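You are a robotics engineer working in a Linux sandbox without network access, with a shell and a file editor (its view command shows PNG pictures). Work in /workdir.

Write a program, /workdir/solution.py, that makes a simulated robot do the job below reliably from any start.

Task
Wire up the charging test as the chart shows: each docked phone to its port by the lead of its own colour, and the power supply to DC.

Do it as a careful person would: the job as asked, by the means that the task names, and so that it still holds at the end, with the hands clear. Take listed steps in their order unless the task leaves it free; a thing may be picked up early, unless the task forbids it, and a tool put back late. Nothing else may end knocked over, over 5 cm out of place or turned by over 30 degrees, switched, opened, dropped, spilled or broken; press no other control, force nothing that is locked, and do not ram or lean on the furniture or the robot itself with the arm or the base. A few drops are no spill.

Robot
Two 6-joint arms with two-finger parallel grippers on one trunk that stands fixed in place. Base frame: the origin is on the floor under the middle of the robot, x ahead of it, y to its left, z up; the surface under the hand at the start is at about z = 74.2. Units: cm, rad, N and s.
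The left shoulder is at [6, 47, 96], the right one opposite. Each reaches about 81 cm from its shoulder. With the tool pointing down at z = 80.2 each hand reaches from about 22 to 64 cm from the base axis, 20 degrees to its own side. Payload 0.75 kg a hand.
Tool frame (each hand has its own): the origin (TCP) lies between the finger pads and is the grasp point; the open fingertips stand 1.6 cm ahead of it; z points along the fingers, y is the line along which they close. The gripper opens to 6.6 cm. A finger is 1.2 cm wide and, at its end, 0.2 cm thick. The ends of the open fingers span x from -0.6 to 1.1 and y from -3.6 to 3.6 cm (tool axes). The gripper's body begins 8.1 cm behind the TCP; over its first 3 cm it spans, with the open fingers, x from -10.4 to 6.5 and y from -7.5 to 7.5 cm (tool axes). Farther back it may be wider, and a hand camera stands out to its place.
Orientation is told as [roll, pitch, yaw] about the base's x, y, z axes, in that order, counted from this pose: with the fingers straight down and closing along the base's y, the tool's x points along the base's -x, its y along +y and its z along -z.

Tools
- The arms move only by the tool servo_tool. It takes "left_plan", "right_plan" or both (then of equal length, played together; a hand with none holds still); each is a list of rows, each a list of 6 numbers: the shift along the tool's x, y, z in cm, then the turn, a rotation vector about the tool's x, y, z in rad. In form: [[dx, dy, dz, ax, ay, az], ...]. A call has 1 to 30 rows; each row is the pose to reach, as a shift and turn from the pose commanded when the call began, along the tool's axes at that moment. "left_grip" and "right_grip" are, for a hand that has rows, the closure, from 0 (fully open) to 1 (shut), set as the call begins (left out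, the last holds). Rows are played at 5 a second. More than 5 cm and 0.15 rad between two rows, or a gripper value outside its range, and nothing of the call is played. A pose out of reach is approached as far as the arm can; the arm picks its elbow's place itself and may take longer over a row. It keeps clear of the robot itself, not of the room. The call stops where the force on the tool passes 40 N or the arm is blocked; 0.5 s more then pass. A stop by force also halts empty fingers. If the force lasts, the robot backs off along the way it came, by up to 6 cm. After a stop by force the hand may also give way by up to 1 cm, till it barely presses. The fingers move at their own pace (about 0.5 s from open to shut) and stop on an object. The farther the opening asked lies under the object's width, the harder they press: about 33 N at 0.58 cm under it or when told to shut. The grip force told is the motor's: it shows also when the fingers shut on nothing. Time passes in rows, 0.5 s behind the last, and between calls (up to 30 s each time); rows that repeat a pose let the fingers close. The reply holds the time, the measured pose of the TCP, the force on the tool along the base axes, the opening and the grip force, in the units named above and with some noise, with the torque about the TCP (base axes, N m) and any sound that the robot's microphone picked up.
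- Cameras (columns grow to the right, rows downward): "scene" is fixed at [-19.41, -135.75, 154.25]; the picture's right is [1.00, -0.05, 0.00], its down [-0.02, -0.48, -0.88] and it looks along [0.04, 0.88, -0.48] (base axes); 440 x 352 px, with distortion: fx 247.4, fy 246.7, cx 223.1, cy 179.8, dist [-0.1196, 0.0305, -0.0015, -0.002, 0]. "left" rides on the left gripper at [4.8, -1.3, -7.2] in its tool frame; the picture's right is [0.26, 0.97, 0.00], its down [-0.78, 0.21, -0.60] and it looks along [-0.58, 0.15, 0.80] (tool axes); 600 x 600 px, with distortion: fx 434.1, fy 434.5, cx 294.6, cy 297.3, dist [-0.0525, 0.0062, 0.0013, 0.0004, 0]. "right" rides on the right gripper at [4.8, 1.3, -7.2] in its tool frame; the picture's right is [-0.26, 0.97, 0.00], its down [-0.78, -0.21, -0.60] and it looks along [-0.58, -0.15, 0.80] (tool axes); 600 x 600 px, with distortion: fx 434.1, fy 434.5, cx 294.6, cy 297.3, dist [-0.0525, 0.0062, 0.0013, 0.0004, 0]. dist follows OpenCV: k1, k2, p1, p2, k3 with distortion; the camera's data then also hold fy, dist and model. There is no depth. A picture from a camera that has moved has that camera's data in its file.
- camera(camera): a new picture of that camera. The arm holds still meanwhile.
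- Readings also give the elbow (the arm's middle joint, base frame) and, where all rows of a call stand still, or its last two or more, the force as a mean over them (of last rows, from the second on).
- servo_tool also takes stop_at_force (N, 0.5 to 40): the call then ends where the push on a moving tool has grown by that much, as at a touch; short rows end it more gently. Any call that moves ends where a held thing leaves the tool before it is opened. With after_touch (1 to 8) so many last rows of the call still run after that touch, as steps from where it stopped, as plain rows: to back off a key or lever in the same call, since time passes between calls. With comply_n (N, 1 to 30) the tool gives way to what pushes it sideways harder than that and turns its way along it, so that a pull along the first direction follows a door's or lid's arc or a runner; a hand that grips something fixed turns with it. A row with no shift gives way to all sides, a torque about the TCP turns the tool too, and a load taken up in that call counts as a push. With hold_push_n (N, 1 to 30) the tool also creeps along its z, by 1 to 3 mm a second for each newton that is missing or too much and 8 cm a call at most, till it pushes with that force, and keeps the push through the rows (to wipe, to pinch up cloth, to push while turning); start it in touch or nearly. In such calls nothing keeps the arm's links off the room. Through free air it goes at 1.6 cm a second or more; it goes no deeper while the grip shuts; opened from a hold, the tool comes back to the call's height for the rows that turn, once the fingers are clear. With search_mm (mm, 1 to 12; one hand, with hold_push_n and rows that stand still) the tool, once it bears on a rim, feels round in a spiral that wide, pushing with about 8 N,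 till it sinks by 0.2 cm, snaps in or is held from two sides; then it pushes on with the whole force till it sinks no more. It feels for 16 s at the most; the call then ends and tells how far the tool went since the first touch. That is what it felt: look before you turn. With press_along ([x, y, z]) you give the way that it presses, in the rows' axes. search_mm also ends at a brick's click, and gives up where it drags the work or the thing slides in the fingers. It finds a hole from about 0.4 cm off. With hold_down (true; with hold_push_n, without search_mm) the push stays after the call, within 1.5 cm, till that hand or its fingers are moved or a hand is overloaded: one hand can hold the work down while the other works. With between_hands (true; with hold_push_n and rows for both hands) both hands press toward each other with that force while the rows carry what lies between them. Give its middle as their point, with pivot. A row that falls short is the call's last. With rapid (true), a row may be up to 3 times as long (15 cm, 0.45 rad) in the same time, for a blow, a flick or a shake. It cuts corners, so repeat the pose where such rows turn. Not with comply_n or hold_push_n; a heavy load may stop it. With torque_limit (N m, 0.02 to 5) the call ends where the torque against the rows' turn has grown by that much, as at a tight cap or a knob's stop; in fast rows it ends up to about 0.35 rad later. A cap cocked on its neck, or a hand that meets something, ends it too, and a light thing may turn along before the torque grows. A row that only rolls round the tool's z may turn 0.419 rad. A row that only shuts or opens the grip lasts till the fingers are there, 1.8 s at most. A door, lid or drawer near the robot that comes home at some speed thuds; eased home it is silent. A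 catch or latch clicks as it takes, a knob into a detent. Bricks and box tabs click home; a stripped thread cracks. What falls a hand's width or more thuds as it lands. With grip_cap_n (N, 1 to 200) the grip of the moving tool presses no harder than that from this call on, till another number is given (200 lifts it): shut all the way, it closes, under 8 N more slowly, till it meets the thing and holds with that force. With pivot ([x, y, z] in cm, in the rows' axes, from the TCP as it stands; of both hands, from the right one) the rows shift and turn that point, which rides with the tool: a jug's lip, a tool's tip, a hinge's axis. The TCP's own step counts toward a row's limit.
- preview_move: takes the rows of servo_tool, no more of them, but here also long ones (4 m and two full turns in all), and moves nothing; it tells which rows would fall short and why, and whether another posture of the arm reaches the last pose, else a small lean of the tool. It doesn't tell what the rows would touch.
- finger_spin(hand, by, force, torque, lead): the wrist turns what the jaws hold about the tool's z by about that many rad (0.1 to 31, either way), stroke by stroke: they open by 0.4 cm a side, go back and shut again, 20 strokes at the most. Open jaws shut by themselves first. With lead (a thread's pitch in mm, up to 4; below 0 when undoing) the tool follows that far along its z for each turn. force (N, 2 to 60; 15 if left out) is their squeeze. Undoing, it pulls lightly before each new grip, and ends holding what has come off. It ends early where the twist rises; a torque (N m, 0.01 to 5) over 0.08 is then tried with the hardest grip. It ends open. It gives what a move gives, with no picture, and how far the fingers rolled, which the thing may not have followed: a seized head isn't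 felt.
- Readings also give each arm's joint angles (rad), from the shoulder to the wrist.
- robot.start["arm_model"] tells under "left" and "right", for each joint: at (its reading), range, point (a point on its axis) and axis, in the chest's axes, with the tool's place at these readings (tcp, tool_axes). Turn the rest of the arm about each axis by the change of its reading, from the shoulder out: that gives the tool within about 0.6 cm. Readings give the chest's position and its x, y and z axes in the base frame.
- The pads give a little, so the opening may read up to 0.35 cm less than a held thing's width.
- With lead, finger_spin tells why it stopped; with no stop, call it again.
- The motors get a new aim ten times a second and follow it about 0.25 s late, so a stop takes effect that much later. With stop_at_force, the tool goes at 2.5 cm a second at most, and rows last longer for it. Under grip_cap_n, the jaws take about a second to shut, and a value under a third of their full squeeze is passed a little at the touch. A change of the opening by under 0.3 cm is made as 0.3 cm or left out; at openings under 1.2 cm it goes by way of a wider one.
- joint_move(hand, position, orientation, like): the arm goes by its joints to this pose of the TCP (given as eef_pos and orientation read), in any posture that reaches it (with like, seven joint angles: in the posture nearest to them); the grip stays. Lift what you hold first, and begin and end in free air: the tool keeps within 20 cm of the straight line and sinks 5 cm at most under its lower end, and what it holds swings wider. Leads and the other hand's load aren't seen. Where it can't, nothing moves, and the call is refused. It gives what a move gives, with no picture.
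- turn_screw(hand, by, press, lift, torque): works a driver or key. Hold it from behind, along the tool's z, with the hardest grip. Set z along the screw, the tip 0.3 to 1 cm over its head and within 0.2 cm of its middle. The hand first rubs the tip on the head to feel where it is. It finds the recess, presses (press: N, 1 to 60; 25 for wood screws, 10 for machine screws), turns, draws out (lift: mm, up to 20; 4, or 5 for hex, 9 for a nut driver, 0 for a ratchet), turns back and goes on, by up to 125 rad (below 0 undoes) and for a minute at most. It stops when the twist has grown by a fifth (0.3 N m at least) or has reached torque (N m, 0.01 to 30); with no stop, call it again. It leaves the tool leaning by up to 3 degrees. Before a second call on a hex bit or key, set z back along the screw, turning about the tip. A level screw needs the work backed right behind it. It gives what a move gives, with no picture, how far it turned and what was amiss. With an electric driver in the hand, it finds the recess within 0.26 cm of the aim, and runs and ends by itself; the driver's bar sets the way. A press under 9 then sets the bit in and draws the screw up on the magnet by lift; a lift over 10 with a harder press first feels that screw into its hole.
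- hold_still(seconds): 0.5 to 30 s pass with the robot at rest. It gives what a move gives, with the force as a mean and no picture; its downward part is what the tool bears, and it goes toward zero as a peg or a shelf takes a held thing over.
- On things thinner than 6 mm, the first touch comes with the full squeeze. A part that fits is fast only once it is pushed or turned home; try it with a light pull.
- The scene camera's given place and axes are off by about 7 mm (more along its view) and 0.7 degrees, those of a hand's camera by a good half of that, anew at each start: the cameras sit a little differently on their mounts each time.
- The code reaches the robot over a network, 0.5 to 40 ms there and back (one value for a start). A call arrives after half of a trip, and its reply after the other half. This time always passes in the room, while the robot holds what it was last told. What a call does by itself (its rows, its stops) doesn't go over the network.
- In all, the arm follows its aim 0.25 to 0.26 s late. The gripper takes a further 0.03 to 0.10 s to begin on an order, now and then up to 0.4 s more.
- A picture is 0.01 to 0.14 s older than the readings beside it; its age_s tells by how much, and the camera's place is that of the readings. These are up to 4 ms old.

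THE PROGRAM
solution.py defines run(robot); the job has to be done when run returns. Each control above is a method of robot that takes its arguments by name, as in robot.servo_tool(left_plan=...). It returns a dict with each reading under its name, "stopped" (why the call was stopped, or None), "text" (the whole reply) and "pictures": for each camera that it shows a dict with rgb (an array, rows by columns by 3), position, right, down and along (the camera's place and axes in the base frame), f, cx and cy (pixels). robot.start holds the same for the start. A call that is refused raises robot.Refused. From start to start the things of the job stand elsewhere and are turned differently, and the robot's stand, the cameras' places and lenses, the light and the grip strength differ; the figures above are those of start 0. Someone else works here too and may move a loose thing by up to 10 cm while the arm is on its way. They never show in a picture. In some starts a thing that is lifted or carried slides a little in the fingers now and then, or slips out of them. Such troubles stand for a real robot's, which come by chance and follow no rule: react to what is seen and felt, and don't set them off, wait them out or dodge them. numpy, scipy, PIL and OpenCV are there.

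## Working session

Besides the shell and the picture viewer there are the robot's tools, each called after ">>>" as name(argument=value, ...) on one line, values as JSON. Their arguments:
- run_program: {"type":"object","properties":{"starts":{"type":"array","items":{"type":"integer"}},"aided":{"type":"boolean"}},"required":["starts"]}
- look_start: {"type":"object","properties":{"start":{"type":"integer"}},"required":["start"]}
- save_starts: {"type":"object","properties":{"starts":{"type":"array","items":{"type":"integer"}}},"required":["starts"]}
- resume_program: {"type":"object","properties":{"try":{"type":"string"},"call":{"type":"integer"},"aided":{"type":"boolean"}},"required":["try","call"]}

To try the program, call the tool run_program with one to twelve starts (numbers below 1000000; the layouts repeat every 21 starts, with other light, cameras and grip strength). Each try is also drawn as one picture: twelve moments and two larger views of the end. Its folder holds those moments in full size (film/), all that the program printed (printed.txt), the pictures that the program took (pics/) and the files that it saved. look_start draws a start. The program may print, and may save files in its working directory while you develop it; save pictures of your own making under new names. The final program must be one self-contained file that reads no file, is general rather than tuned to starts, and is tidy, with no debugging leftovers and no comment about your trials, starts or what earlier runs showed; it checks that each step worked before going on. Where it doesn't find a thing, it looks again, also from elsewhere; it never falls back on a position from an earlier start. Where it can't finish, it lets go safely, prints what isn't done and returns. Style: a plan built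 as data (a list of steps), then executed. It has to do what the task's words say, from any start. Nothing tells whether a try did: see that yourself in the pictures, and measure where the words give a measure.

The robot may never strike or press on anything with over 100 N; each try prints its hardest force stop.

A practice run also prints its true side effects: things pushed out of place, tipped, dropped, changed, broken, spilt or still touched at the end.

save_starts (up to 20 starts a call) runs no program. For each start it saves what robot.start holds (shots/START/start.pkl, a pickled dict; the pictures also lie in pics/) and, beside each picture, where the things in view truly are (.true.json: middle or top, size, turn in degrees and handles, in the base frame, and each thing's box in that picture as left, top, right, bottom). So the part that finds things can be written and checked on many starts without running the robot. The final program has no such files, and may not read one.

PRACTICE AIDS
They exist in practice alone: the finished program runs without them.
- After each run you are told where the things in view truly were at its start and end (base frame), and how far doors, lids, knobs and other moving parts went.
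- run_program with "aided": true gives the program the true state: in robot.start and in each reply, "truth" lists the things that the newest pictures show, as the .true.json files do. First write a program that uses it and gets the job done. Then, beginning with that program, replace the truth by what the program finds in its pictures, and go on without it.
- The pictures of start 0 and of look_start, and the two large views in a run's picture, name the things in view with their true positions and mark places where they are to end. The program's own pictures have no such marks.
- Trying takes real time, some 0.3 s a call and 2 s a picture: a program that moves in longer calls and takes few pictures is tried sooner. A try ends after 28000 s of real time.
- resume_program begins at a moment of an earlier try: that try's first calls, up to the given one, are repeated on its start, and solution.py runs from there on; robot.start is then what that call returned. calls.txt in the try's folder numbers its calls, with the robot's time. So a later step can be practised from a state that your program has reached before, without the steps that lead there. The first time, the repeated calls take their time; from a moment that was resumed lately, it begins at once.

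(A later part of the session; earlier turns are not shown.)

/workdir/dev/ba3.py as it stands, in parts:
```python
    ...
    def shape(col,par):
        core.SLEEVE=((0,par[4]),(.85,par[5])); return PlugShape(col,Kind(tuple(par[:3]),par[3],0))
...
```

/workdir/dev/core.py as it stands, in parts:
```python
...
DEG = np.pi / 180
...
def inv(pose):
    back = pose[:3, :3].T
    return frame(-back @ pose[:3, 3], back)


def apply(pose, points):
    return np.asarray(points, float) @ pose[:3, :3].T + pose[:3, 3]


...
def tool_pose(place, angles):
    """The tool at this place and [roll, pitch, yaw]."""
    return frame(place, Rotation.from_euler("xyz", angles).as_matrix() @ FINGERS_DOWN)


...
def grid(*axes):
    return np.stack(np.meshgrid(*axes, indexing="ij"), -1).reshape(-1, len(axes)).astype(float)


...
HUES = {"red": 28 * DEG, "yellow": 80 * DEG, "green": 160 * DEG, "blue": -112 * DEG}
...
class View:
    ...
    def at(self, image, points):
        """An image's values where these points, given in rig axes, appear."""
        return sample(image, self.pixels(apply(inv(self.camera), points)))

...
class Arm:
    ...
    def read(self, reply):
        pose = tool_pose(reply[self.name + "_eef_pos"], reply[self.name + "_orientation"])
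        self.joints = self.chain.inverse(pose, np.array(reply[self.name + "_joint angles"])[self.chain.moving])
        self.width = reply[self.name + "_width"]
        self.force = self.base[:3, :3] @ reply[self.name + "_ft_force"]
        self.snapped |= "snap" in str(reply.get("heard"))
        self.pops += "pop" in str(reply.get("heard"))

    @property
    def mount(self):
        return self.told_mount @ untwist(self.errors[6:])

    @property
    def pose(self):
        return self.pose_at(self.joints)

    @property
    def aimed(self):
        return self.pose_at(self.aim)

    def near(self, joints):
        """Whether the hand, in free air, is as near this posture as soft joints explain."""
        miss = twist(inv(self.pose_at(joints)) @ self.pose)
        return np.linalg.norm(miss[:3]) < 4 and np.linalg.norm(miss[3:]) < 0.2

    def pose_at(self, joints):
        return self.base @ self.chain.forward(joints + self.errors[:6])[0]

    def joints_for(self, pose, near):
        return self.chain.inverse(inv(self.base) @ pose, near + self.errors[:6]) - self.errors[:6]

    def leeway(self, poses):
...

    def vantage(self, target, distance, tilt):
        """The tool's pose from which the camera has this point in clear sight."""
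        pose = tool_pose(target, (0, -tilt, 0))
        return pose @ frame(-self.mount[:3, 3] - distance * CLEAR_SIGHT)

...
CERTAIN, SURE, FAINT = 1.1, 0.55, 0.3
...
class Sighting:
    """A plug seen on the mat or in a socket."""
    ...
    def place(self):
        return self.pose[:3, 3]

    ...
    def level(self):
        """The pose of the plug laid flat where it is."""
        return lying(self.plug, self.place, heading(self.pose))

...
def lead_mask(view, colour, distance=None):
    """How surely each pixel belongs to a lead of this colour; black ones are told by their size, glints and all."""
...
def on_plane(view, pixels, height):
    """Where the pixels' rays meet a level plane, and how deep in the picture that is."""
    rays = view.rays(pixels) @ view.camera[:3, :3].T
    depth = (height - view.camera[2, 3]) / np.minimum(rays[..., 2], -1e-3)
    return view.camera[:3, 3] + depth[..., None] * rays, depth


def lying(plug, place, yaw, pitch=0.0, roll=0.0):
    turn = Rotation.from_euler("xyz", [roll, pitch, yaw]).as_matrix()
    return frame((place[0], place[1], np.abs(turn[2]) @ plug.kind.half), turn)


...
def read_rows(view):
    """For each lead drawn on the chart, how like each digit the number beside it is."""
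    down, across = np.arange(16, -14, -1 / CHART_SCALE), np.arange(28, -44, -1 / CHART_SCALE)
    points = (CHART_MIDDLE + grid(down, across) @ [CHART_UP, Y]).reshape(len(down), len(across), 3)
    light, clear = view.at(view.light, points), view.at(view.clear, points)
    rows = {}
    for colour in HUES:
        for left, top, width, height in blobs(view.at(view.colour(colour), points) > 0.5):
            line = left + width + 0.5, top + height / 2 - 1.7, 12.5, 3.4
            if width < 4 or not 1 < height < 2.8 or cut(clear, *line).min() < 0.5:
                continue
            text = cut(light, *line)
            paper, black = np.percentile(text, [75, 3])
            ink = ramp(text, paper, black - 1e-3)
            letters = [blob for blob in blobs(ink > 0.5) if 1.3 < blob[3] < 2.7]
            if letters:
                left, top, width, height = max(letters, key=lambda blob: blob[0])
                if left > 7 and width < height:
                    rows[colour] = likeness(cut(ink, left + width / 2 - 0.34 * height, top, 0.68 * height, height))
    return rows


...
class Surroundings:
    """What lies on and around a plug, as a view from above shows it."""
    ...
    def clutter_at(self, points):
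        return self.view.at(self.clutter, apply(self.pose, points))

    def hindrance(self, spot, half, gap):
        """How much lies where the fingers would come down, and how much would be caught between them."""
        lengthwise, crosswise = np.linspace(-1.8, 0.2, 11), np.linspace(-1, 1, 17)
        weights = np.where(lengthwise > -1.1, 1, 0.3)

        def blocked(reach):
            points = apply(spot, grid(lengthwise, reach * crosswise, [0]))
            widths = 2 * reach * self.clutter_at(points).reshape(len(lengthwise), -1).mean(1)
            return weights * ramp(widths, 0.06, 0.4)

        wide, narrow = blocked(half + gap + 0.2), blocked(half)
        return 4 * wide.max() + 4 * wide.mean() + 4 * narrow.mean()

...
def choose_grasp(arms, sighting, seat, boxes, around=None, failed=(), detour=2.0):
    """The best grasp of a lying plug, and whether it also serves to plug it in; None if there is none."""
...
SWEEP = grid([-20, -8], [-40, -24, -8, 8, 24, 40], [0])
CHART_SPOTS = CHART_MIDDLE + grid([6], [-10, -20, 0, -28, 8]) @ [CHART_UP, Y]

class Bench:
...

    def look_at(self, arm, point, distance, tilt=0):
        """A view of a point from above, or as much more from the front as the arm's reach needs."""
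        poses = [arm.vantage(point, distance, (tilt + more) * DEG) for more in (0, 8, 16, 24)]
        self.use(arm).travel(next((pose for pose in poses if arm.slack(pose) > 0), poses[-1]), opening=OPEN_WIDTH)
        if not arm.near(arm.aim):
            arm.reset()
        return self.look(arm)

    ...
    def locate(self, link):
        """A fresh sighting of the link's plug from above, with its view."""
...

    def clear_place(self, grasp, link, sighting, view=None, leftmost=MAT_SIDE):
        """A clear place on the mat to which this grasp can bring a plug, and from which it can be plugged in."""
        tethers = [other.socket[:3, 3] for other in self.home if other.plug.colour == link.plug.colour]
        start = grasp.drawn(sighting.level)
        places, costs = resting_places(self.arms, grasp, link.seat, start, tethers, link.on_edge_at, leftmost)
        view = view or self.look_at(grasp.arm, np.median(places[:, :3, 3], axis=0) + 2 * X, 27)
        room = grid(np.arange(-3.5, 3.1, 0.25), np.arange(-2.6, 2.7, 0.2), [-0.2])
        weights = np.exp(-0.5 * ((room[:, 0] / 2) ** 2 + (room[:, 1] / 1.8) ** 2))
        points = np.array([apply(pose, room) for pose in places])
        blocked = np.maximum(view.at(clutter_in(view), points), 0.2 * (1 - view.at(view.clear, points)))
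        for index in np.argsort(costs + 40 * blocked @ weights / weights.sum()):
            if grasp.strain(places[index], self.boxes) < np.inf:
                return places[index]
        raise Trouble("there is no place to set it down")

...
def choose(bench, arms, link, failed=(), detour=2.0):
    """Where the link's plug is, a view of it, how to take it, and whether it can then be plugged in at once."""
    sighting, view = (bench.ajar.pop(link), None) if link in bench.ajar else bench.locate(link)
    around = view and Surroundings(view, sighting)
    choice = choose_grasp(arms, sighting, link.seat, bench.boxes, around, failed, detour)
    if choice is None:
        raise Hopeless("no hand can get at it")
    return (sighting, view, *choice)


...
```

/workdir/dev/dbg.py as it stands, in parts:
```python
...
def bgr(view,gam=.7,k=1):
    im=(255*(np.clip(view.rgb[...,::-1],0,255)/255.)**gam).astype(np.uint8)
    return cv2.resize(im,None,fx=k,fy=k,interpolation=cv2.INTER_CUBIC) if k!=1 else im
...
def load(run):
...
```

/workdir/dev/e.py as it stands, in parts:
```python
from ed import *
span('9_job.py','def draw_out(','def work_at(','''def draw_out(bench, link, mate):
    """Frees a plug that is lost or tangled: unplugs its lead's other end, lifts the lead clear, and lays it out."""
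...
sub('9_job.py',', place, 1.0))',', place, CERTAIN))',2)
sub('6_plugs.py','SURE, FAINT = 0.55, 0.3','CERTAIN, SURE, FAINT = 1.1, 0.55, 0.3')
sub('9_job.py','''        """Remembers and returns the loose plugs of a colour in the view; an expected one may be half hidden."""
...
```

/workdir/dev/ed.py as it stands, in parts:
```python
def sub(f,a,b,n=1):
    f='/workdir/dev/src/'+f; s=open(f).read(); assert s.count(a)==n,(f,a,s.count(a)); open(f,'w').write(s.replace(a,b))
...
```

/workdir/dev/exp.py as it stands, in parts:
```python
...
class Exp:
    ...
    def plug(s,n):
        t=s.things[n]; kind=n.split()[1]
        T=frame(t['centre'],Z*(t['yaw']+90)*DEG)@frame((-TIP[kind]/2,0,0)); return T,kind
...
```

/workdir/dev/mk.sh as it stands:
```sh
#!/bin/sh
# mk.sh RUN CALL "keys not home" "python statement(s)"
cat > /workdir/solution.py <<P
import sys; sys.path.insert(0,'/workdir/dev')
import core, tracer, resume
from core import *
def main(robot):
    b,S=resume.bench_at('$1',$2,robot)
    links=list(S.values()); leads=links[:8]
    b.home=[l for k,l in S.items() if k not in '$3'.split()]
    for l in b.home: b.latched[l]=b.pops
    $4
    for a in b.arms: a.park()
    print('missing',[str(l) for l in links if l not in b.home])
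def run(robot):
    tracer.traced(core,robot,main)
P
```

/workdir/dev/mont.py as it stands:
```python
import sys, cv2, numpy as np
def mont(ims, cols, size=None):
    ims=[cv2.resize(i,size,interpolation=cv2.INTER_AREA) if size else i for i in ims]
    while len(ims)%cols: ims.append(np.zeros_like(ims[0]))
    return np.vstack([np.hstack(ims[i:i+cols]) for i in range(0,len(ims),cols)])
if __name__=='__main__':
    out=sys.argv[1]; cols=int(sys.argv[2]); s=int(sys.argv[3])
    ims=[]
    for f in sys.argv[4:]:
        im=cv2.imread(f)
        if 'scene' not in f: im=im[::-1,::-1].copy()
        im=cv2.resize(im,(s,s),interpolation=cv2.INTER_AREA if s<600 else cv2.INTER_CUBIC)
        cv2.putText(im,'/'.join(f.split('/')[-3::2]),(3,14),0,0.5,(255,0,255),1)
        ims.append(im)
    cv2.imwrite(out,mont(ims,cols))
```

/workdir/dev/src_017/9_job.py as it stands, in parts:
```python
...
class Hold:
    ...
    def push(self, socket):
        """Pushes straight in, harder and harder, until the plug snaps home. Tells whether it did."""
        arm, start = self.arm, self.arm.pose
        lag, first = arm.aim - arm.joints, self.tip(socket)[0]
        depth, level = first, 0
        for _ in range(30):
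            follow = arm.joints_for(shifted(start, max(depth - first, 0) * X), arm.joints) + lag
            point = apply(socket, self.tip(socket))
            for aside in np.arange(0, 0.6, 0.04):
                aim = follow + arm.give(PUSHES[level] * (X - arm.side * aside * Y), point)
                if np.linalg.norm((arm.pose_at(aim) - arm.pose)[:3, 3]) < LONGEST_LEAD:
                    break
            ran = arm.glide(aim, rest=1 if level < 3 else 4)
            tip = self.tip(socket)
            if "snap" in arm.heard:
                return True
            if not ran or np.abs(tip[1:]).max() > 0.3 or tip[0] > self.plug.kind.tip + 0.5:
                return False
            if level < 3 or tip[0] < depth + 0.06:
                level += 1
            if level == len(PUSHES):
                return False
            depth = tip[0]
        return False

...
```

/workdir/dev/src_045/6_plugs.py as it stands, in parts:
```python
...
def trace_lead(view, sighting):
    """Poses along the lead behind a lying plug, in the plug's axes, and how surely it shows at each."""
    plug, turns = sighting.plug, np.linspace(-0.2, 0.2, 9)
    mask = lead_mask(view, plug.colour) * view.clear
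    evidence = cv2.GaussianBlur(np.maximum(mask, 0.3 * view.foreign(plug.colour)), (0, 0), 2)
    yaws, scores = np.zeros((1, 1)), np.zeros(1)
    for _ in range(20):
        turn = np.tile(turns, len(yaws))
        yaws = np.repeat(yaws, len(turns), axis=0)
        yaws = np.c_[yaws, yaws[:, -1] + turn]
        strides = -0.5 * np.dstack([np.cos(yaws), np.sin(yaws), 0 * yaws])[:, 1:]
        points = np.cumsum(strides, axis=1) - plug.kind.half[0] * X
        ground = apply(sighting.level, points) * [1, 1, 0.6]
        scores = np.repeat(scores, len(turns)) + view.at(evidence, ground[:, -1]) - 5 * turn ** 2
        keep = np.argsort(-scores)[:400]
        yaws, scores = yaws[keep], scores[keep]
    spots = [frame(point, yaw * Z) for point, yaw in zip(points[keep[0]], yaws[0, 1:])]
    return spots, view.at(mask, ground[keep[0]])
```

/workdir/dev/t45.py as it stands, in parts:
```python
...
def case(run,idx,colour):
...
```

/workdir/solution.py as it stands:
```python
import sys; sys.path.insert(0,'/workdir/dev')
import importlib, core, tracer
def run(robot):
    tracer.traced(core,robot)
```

View /workdir/dev/z.png

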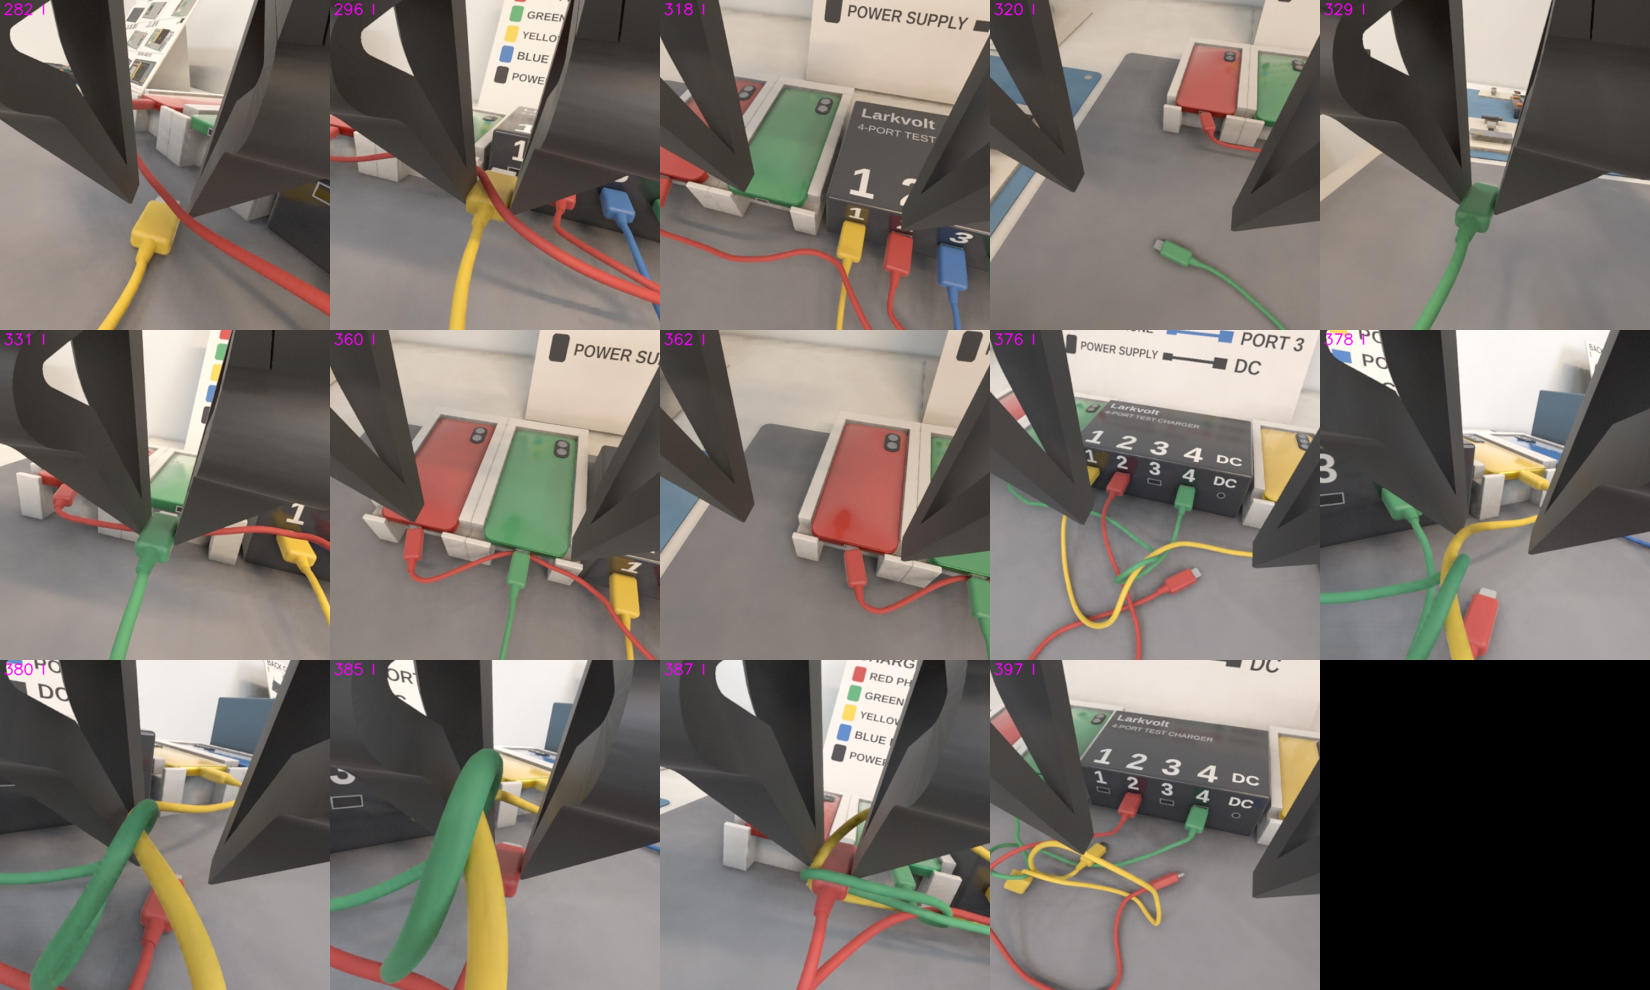

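```bash
cd /workdir/dev; cp -r src src_049; sed -n 1,54p src/2_pictures.py; grep -n 'def see_rig' -A32 src/5_calibration.py
```

```text
# ------------------------------------------------------------------ pictures

HUES = {"red": 28 * DEG, "yellow": 80 * DEG, "green": 160 * DEG, "blue": -112 * DEG}
STEP, RIDGE, GROOVE, EITHER = range(4)


def sample(image, pixels):
    """The image at these pixel places, which have any leading shape."""
    flat = pixels.reshape(-1, 2).astype(np.float32)
    count, row = len(flat), 1024
    flat = np.resize(flat, (count // row + 1, row, 2))
    values = cv2.remap(image, flat, None, cv2.INTER_LINEAR)
    return values.reshape((-1,) + image.shape[2:])[:count].reshape(pixels.shape[:-1] + image.shape[2:])


def ramp(values, low, high):
    return np.clip((values - low) / (high - low), 0, 1)


class View:
    """A hand camera's picture, upright and free of distortion."""

    def __init__(self, picture):
        rows, columns = picture["rgb"].shape[:2]
        self.focal = np.array([picture["f"], picture.get("fy", picture["f"])])
        lens = np.array([[self.focal[0], 0, picture["cx"]], [0, self.focal[1], picture["cy"]], [0, 0, 1.0]])
        bend = np.asarray(picture.get("dist", np.zeros(5)), float)
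        maps = cv2.initUndistortRectifyMap(lens, bend, None, lens, (columns, rows), cv2.CV_32FC1)
        flat = cv2.remap(np.ascontiguousarray(picture["rgb"]), *maps, cv2.INTER_CUBIC,
                         borderMode=cv2.BORDER_REPLICATE)
        self.rgb = flat[::-1, ::-1].astype(np.float32)
        self.size = np.array([columns, rows])
        self.centre = self.size - 1 - lens[:2, 2]
        axes = np.array([picture["right"], picture["down"], picture["along"]]).T * [-1, -1, 1]
        self.told = frame(picture["position"], Rotation.from_matrix(axes).as_matrix())
        self.camera = None
        self.light = np.log(self.rgb.mean(2) + 20)
        self.chroma = self._chroma()
        self.clear = np.ones((rows, columns), np.float32)
        self._slopes = {}

    def _chroma(self):
        """Two colour axes that ignore brightness, with the colour cast taken out."""
        logs = np.log(cv2.GaussianBlur(self.rgb, (0, 0), 0.7) + 12)
        chroma = logs @ np.array([[1, 0.577], [-1, 0.577], [0, -1.155]], np.float32) * 0.707
        lit = chroma[::4, ::4][self.light[::4, ::4] >= np.median(self.light)]
        return chroma - np.median(lit, axis=0)

    def colour(self, name):
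        """How surely each pixel has this colour, from 0 to 1."""
        along = self.chroma @ np.float32([np.cos(HUES[name]), np.sin(HUES[name])])
        across = self.chroma @ np.float32([-np.sin(HUES[name]), np.cos(HUES[name])])
        return ramp(along, 0.15, 0.35) * ramp(np.arctan2(np.abs(across), along), 0.55, 0.4)

75:    def see_rig(self, arm, view):
76-        """Learns from the rig's edges, and sets the view's camera pose. Tells whether they were found."""
77-        guess, cov = self.expect(arm, arm.joints)
78-        points, normals, _ = RIG.outline(view, guess)
79-        gain = view.motion(points, normals)
80-        doubt = np.sqrt(np.median(((gain @ cov) * gain).sum(1))) if len(points) else np.inf
81-        if doubt > 15:
82-            found = fit(view, RIG, guess, cov, search_rig(view, guess, cov), COARSE_TO_FINE)
83-        elif doubt > 3:
84-            found = fit(view, RIG, guess, cov, search_edges(view, RIG, guess, cov))
85-        else:
86-            found = fit(view, RIG, guess, cov)
87-        good = found.support > 0.55 and found.count > 50 if doubt > 6 else found.support > 0.4 and found.count > 8
88-        if good:
89-            self.add(arm, arm.joints, found)
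90-            arm.base = inv(arm.pose @ arm.mount @ found.pose) @ arm.base
91-        else:
92-            arm.base = inv(self.rig)
93-        view.camera = arm.pose @ arm.mount
94-        return good
95-
96-
```

```bash
cd /workdir/dev; cat > e1.py <<'E'
from ed import *
sub('4_arm.py','''    def vantage(self, target, distance, tilt):
        """The tool's pose from which the camera has this point in clear sight."""
        pose = tool_pose(target, (0, -tilt, 0))''','''    def vantage(self, target, distance, tilt, lean=0.0):
        """The tool's pose, leaning so far to the arm's own side, from which the camera has a point in clear sight."""
        pose = tool_pose(target, (-self.side * lean, -tilt, 0))''')
sub('9_job.py','''    def look_at(self, arm, point, distance, tilt=0):''','''    def look_at(self, arm, point, distance, tilt=0, lean=0):''')
sub('9_job.py','''(tilt + more) * DEG) for more''','''(tilt + more) * DEG, lean * DEG) for more''')
sub('9_job.py','''    def clear_place(self,''','''    def surroundings(self, sighting, view):
        """What lies around a plug. Where a lead that is plugged in comes near it, more views tell where that hangs."""
        around = Surroundings(view, sighting)
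        if self.home and around.crowded:
            arm = next(arm for arm in self.arms if not arm.parked)
            around.plumb([self.look_at(arm, sighting.place - 2 * X, 24, *slant) for slant in SLANTS])
        return around

    def clear_place(self,''')
sub('9_job.py','''    around = view and Surroundings(view, sighting)
''','''    around = view and bench.surroundings(sighting, view)
''')
sub('9_job.py','''CHART_SPOTS =''','''SLANTS = [(0, 28), (28, 0)]
CHART_SPOTS =''')
sub('8_ways.py','''    def hindrance(self,''','''    @property
    def crowded(self):
        return self.clutter_at(grid(np.arange(-5, 3, 0.2), np.arange(-3.6, 3.7, 0.2), [0])).round().mean() > 0.015

    def plumb(self, others):
        """Marks as cluttered the mat under any lead that, as these other views agree, hangs in the air."""
        view, seen = self.view, self.clutter.copy()
        for colour in (*HUES, "black"):
            pixels = np.argwhere(lead_mask(view, colour) * seen > 0.5)[:, ::-1]
            points = np.array([on_plane(view, pixels, height)[0] for height in np.arange(0.8, 9, 0.2)])
            masks = [np.where(other.clear > 0, lead_mask(other, colour), np.float32(0.4)) for other in others]
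            agreed = np.mean([other.at(mask, points) for other, mask in zip(others, masks)], axis=0) > 0.6
            feet = view.pixels(apply(inv(view.camera), points[agreed] * [1, 1, 0] + self.pose[2, 3] * Z))
            self.clutter[tuple(np.clip(np.round(feet).astype(int), 0, view.size - 1).T[::-1])] = 1

    def hindrance(self,''')
E
python3 e1.py; sh build.sh; cat > x2.py <<'E'
import core,pickle
from core import *
def grab(b,link,place):
    b.sightings.append(Sighting(link.plug,lying(link.plug,place[:2],place[2]*DEG),CERTAIN))
    sighting,view=b.locate(link)
    arm=next(a for a in b.arms if not a.parked)
    others=[b.look_at(arm,sighting.place-2*X,24,*s) for s in [(0,28),(28,0),(14,-20)]]
    for a in b.arms: a.robot_,a.robot=a.robot,None
    rs=[a.__dict__.pop('robot_') for a in b.arms]
    for v in [view]+others: v._slopes={}
    pickle.dump((sighting,view,others,b.arms,link.seat,b.boxes),open('case.pkl','wb'))
    for a,r in zip(b.arms,rs): a.robot=r
E
sh sm.sh 049_start112 | cut -c1-90 | sed -n 10p;  sh mk.sh 049_start121 374 "rs bw DC ly" "import x2; x2.grab(b,S['rs'],(-9,-5,-47))"
```

```text
276 yel.wide: [l30 s-0.2 g drag5 -5,11,48] P17
```

>>> resume_program(try="049_start121", call=374)

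```text
start 121: the program ran to its end; ended at 545 s after 30 calls; force stops 0; side effects: none; picture: runs/050_start121/film.png
truly, at the start (base frame, cm): red lead middle [34.6, -12.9, 74.4]; red slim plug middle [42.7, -4.3, 74.6], turned -66.0 degrees; red wide plug middle [46.6, -12.4, 74.6], turned -65.0 degrees; green lead middle [25.9, 25.1, 74.3]; green slim plug middle [37.7, 24.5, 74.6], turned -115.0 degrees; green wide plug middle [34.0, 16.3, 74.6], turned -115.0 degrees; yellow lead middle [32.6, 21.5, 74.8]; yellow slim plug middle [44.2, 24.4, 74.6], turned -99.0 degrees; yellow wide plug middle [42.9, 15.5, 74.6], turned -99.0 degrees; blue lead middle [35.7, -14.4, 74.5]; blue slim plug middle [45.8, -8.0, 74.6], turned -79.0 degrees; blue wide plug middle [47.4, -16.8, 74.6], turned -79.0 degrees; black lead middle [26.7, -22.2, 74.2]; black round plug middle [36.8, -15.3, 74.8], turned -75.0 degrees; black round plug middle [38.3, -24.2, 74.7], turned -78.0 degrees; docked phone middle [57.1, 16.5, 77.6], turned -87.0 degrees
truly, at the end (base frame, cm): red lead middle [37.4, 1.4, 74.9]; red slim plug middle [42.7, -3.9, 74.6], turned -135.0 degrees; red wide plug middle [49.8, 5.1, 77.4], turned -87.0 degrees; green lead middle [43.5, 3.5, 77.1]; green slim plug middle [49.0, 16.0, 77.6], turned -84.0 degrees; green wide plug middle [50.2, -1.9, 77.4], turned -86.0 degrees; yellow lead middle [42.0, -0.7, 77.2]; yellow wide plug middle [49.5, 8.6, 77.4], turned 91.0 degrees; blue lead middle [39.4, -20.2, 75.2]; black lead middle [27.7, -25.8, 74.3]; black round plug middle [38.8, -27.1, 74.7], turned -116.0 degrees; black round plug middle [36.4, -34.5, 74.7], turned -119.0 degrees; short parts rest middle [38.1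, 50.5, 74.8], turned -87.0 degrees; freshly glued phone middle [49.4, -60.5, 76.1], turned -87.0 degrees; docked phone middle [56.6, 25.5, 77.6], turned -87.0 degrees; stripped phone frame middle [42.3, 73.3, 76.6], turned -87.0 degrees
missing ['red slim plug into the red phone', 'blue wide plug into port 3', 'black round plug into port DC', 'black round plug into the supply']
```

```bash
cd /workdir/dev; sh mk.sh 049_start112 276 "yw gs DC ly" "import x2; x2.grab(b,S['yw'],(-5,11,48))"
```

```text
(no output)
```

>>> resume_program(try="049_start112", call=276)

```text
start 112: the program ran to its end; ended at 407 s after 29 calls; force stops 0; side effects: none; picture: runs/051_start112/film.png
truly, at the start (base frame, cm): red lead middle [28.5, 8.8, 74.5]; red slim plug middle [37.0, 17.9, 74.6], turned -63.0 degrees; red wide plug middle [40.4, 8.4, 74.6], turned -70.0 degrees; green slim plug middle [34.7, 35.2, 74.6], turned -81.0 degrees; green wide plug middle [36.2, 26.4, 74.6], turned -81.0 degrees; yellow lead middle [30.8, 24.7, 74.4]; yellow slim plug middle [40.0, 32.3, 74.6], turned -73.0 degrees; yellow wide plug middle [42.8, 23.7, 74.6], turned -73.0 degrees; blue lead middle [33.3, 10.0, 74.5]; blue slim plug middle [44.8, 12.6, 74.6], turned -100.0 degrees; blue wide plug middle [43.4, 3.6, 74.6], turned -98.0 degrees; black lead middle [33.0, -5.1, 74.4]; black round plug middle [45.0, -4.5, 74.7], turned -109.0 degrees; black round plug middle [42.0, -13.0, 74.7], turned -109.0 degrees; docked phone middle [56.4, 33.6, 77.6], turned -90.0 degrees; docked phone middle [56.3, 24.6, 77.6], turned -90.0 degrees
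truly, at the end (base frame, cm): red lead middle [44.2, 17.6, 77.7]; red slim plug middle [48.2, 33.4, 77.6], turned -82.0 degrees; green lead middle [34.1, 15.9, 75.1]; green slim plug middle [34.4, 33.8, 74.6], turned -11.0 degrees; yellow lead middle [37.4, 7.4, 76.4]; yellow wide plug middle [44.1, 21.3, 74.6], turned 138.0 degrees; blue lead middle [38.7, -0.6, 76.3]; black lead middle [33.2, -13.2, 74.4]; black round plug middle [40.2, -25.0, 74.7], turned -143.0 degrees; freshly glued phone middle [43.7, -51.8, 76.1], turned -90.0 degrees; phone battery middle [42.9, 57.1, 75.7], turned -90.0 degrees; short parts rest middle [39.5, 59.7, 74.8], turned -90.0 degrees; end stop middle [43.2, -62.3, 75.0], turned -90.0 degrees; docked phone middle [56.4, 33.6, 77.6], turned -90.0 degrees; lilac back glass middle [53.7, -51.9, 75.7], turned -90.0 degrees; ribbed wooden rest middle [53.7, -51.9, 74.9], turned -90.0 degrees
missing ['green slim plug into the green phone', 'yellow wide plug into port 1', 'black round plug into port DC', 'black round plug into the supply']
```

```bash
cd /workdir/dev; sh mk.sh 049_start120 263 "rw gw gs DC ly" "import x2; x2.grab(b,S['rw'],(-8,-4,-41))"
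```

```text
(no output)
```

>>> resume_program(try="049_start120", call=263)

```text
start 120: the program ran to its end; ended at 418 s after 30 calls; force stops 0; side effects: none; picture: runs/052_start120/film.png
truly, at the start (base frame, cm): red lead middle [33.9, 7.2, 74.6]; red slim plug middle [45.7, 8.0, 74.6], turned -110.0 degrees; red wide plug middle [42.9, -0.6, 74.6], turned -109.0 degrees; green lead middle [29.0, 34.8, 74.4]; green slim plug middle [40.9, 34.9, 74.6], turned -111.0 degrees; green wide plug middle [37.6, 26.5, 74.6], turned -111.0 degrees; yellow lead middle [34.9, 15.5, 74.4]; yellow slim plug middle [43.9, 23.3, 74.6], turned -71.0 degrees; yellow wide plug middle [46.9, 14.8, 74.6], turned -71.0 degrees; blue lead middle [37.2, -16.0, 74.5]; blue slim plug middle [46.2, -8.7, 74.6], turned -67.0 degrees; blue wide plug middle [49.7, -17.0, 74.6], turned -67.0 degrees; black lead middle [30.5, -16.4, 74.1]; black round plug middle [42.5, -15.6, 74.7], turned -108.0 degrees; black round plug middle [39.6, -24.2, 74.7], turned -108.0 degrees; docked phone middle [57.9, 19.6, 77.6], turned -79.0 degrees
truly, at the end (base frame, cm): red lead middle [38.7, 13.4, 75.2]; red wide plug middle [46.6, -1.9, 74.6], turned -121.0 degrees; green lead middle [29.0, 34.8, 74.4]; green slim plug middle [40.9, 34.9, 74.6], turned -111.0 degrees; green wide plug middle [37.6, 26.5, 74.6], turned -111.0 degrees; yellow lead middle [44.6, 0.6, 76.6]; yellow wide plug middle [51.4, 10.7, 77.4], turned 100.0 degrees; blue lead middle [49.6, -10.3, 76.4]; blue slim plug middle [57.0, -19.3, 77.6], turned -80.0 degrees; blue wide plug middle [52.6, 3.7, 77.4], turned -77.0 degrees; black lead middle [47.1, -19.6, 75.1]; black round plug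 middle [43.1, -32.3, 74.7], turned -173.0 degrees; phone battery middle [38.5, 48.8, 75.7], turned -79.0 degrees; short parts rest middle [34.5, 50.7, 74.8], turned -79.0 degrees; docked phone middle [56.2, 28.4, 77.6], turned -79.0 degrees; freshly glued phone middle [60.3, -57.9, 76.1], turned -79.0 degrees
missing ['red wide plug into port 2', 'green slim plug into the green phone', 'green wide plug into port 4', 'black round plug into port DC', 'black round plug into the supply']
```

```bash
cd /workdir/dev; cat > t52.py <<'E'
from dbg import *
import core as C, time
ims=[]
for f in sorted(glob.glob('/workdir/runs/05*/case.pkl')):
    s,view,others,arms,seat,boxes=pickle.load(open(f,'rb'))
    a=C.Surroundings(view,s); c0=a.clutter.copy()
    g0=C.choose_grasp(arms,s,seat,boxes,a); cr=a.crowded
    t=time.time(); a.plumb(others[:2]); t=time.time()-t
    g1=C.choose_grasp(arms,s,seat,boxes,a)
    im=bgr(view); im[(a.clutter>.9)&(c0<.5)]=(255,0,255)
    for (g,d),col in ((g0,(255,255,255)),(g1,(255,255,0))):
        print(f[14:26],cr,'%.1fs'%t,g.arm.name,round(g.tilt*57.3),g.spot[:2,3].round(1),g.gap,'drag %.1f'%g.drag,d,'hind %.1f'%a.hindrance(g.spot,g.half,g.gap))
        r=g.half+g.gap+.2; q=apply(inv(view.camera)@s.level@g.spot,[(0,r,0),(-1,r,0),(-1,-r,0),(0,-r,0)])
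        cv2.polylines(im,[np.int32(view.pixels(q))],True,col,2)
    ims+=[cv2.resize(i,(400,400),interpolation=cv2.INTER_AREA) for i in [im[200:,100:500]]+[bgr(o) for o in others]]
cv2.imwrite('z.png',mont(ims,4))
E
python3 t52.py
```

```text
050_start121 True 0.4s left 30 [0.6 0. ] 0.7 drag 0.0 True hind 8.6
050_start121 True 0.4s left 10 [-9.2  0.8] 0.45 drag 10.7 False hind 0.0
051_start112 True 0.3s left 10 [-2.3 -0.1] 0.45 drag 7.1 False hind 0.0
051_start112 True 0.3s left 10 [-2.3 -0.1] 0.45 drag 7.1 False hind 0.0
052_start120 True 0.4s left 10 [-4.8  0.1] 0.45 drag 9.6 False hind 7.9
052_start120 True 0.4s left 30 [0.6 0. ] 0.7 drag 4.1 True hind 10.0
```

View /workdir/dev/z.png

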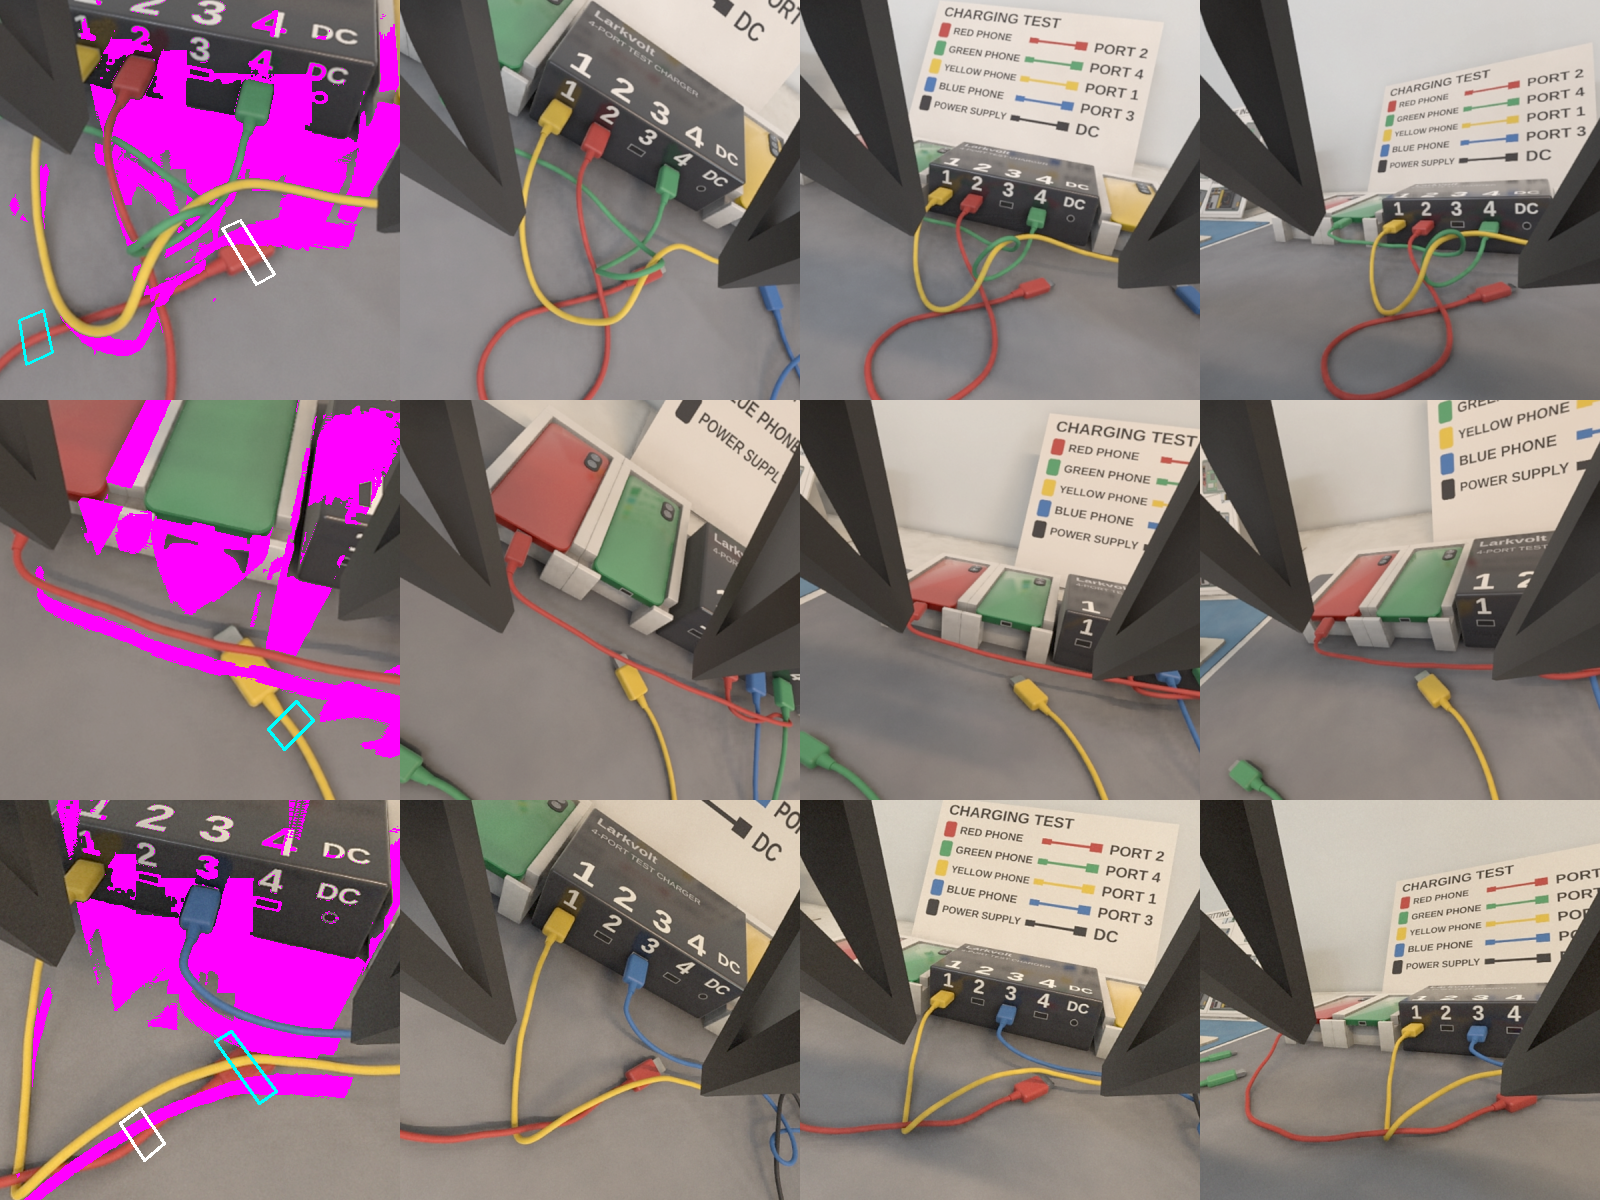

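```bash
cd /workdir/dev; cat > e1.py <<'E'
from ed import *
sub('8_ways.py','''        for colour in (*HUES, "black"):
            pixels = np.argwhere(lead_mask(view, colour) * seen > 0.5)[:, ::-1]''','''        for colour in HUES:
            pixels = np.argwhere(view.colour(colour) * seen > 0.5)[:, ::-1]''')
sub('8_ways.py','''other.clear > 0, lead_mask(other, colour),''','''other.clear > 0, other.colour(colour),''')
sub('8_ways.py','''under any lead that, as these other views agree, hangs in the air.''','''under any coloured lead that, as these other views agree, hangs in the air.''')
sub('6_plugs.py','''    for _ in range(20):
        turn = np.tile''','''    for _ in range(30):
        turn = np.tile''')
E
python3 e1.py; sh build.sh; sed -i 's/\[im\[200:,100:500\]\]+\[bgr(o) for o in others\]/[im]/; s/mont(ims,4)/mont(ims,3)/; s/(400,400)/(500,500)/' t52.py; python3 t52.py; cp z.png z1.png; CROP=150,200,450,500 python3 show.py 049_start86 5 300 382 384 387 405 426;  python3 -c "
import cv2,numpy as np
a,b=cv2.imread('z1.png'),cv2.imread('z.png'); w=max(a.shape[1],b.shape[1])
cv2.imwrite('z.png',np.vstack([np.pad(i,((0,0),(0,w-i.shape[1]),(0,0))) for i in (a,b)]))"; awk '($1>=403 && $1<=408)||($1>=424&&$1<=429)||($1>=459&&$1<=465)' ../runs/049_start86/out.txt | grep fit | cut -c1-120
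```

```text
050_start121 True 0.2s left 30 [0.6 0. ] 0.7 drag 0.0 True hind 8.6
050_start121 True 0.2s left 10 [-9.2  0.8] 0.45 drag 10.7 False hind 0.0
051_start112 True 0.2s left 10 [-2.3 -0.1] 0.45 drag 7.1 False hind 0.0
051_start112 True 0.2s left 10 [-2.3 -0.1] 0.45 drag 7.1 False hind 0.0
052_start120 True 0.1s left 10 [-4.8  0.1] 0.45 drag 9.6 False hind 7.9
052_start120 True 0.1s left 10 [-11.    1.7] 0.45 drag 9.6 False hind 0.0
[382, 384, 387, 405, 426]
 403    fit black round plug  0.73 moved [-0.07  0.01  0.03  0.07 -0.13  0.2 ] 
 405    fit black round plug  0.41 moved [ 0.02  0.03  0.16  0.38 -2.48  0.61] 
 405    fit black round plug wide 0.64 moved [ -0.99  -0.01   1.08  -0.01 -10.66  -0.82] 
 408    fit black round plug  0.27 moved [-0.27  0.05 -0.06 -0.17  4.07 -0.1 ] 
 408    fit black round plug wide 0.33 moved [ 0.58  0.17 -0.28  2.2  -2.53  2.82] 
 424    fit black round plug  0.75 moved [-0.06  0.    0.04  0.03 -0.54  0.08] 
 426    fit black round plug  0.53 moved [ 0.03  0.03 -0.05  0.02  1.1   0.69] 
 426    fit black round plug wide 0.67 moved [-1.23 -0.02  0.91  0.53 -6.75 -1.72] 
 429    fit black round plug  0.34 moved [ 0.01 -0.02  0.14 -0.24 -2.61 -0.48] 
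 429    fit black round plug wide 0.33 moved [ 0.05  0.02  0.13 -0.82 -2.83  0.05] 
 459    fit black round plug  0.58 moved [ 0.02 -0.04 -0.05 -1.08  1.26 -0.71] 
 459    fit black round plug wide 0.51 moved [-0.04 -0.13 -0.2  -2.03  3.93 -2.34] 
 461    fit black round plug  0.64 moved [ 0.04 -0.02  0.36 -0.07 -5.9  -0.28] 
 464    fit black round plug  0.46 moved [ 0.1   0.   -0.1  -0.99  0.71  0.14] 
 464    fit black round plug wide 0.32 moved [-1.02 -0.   -0.68 -2.43 17.9   1.44] 
```

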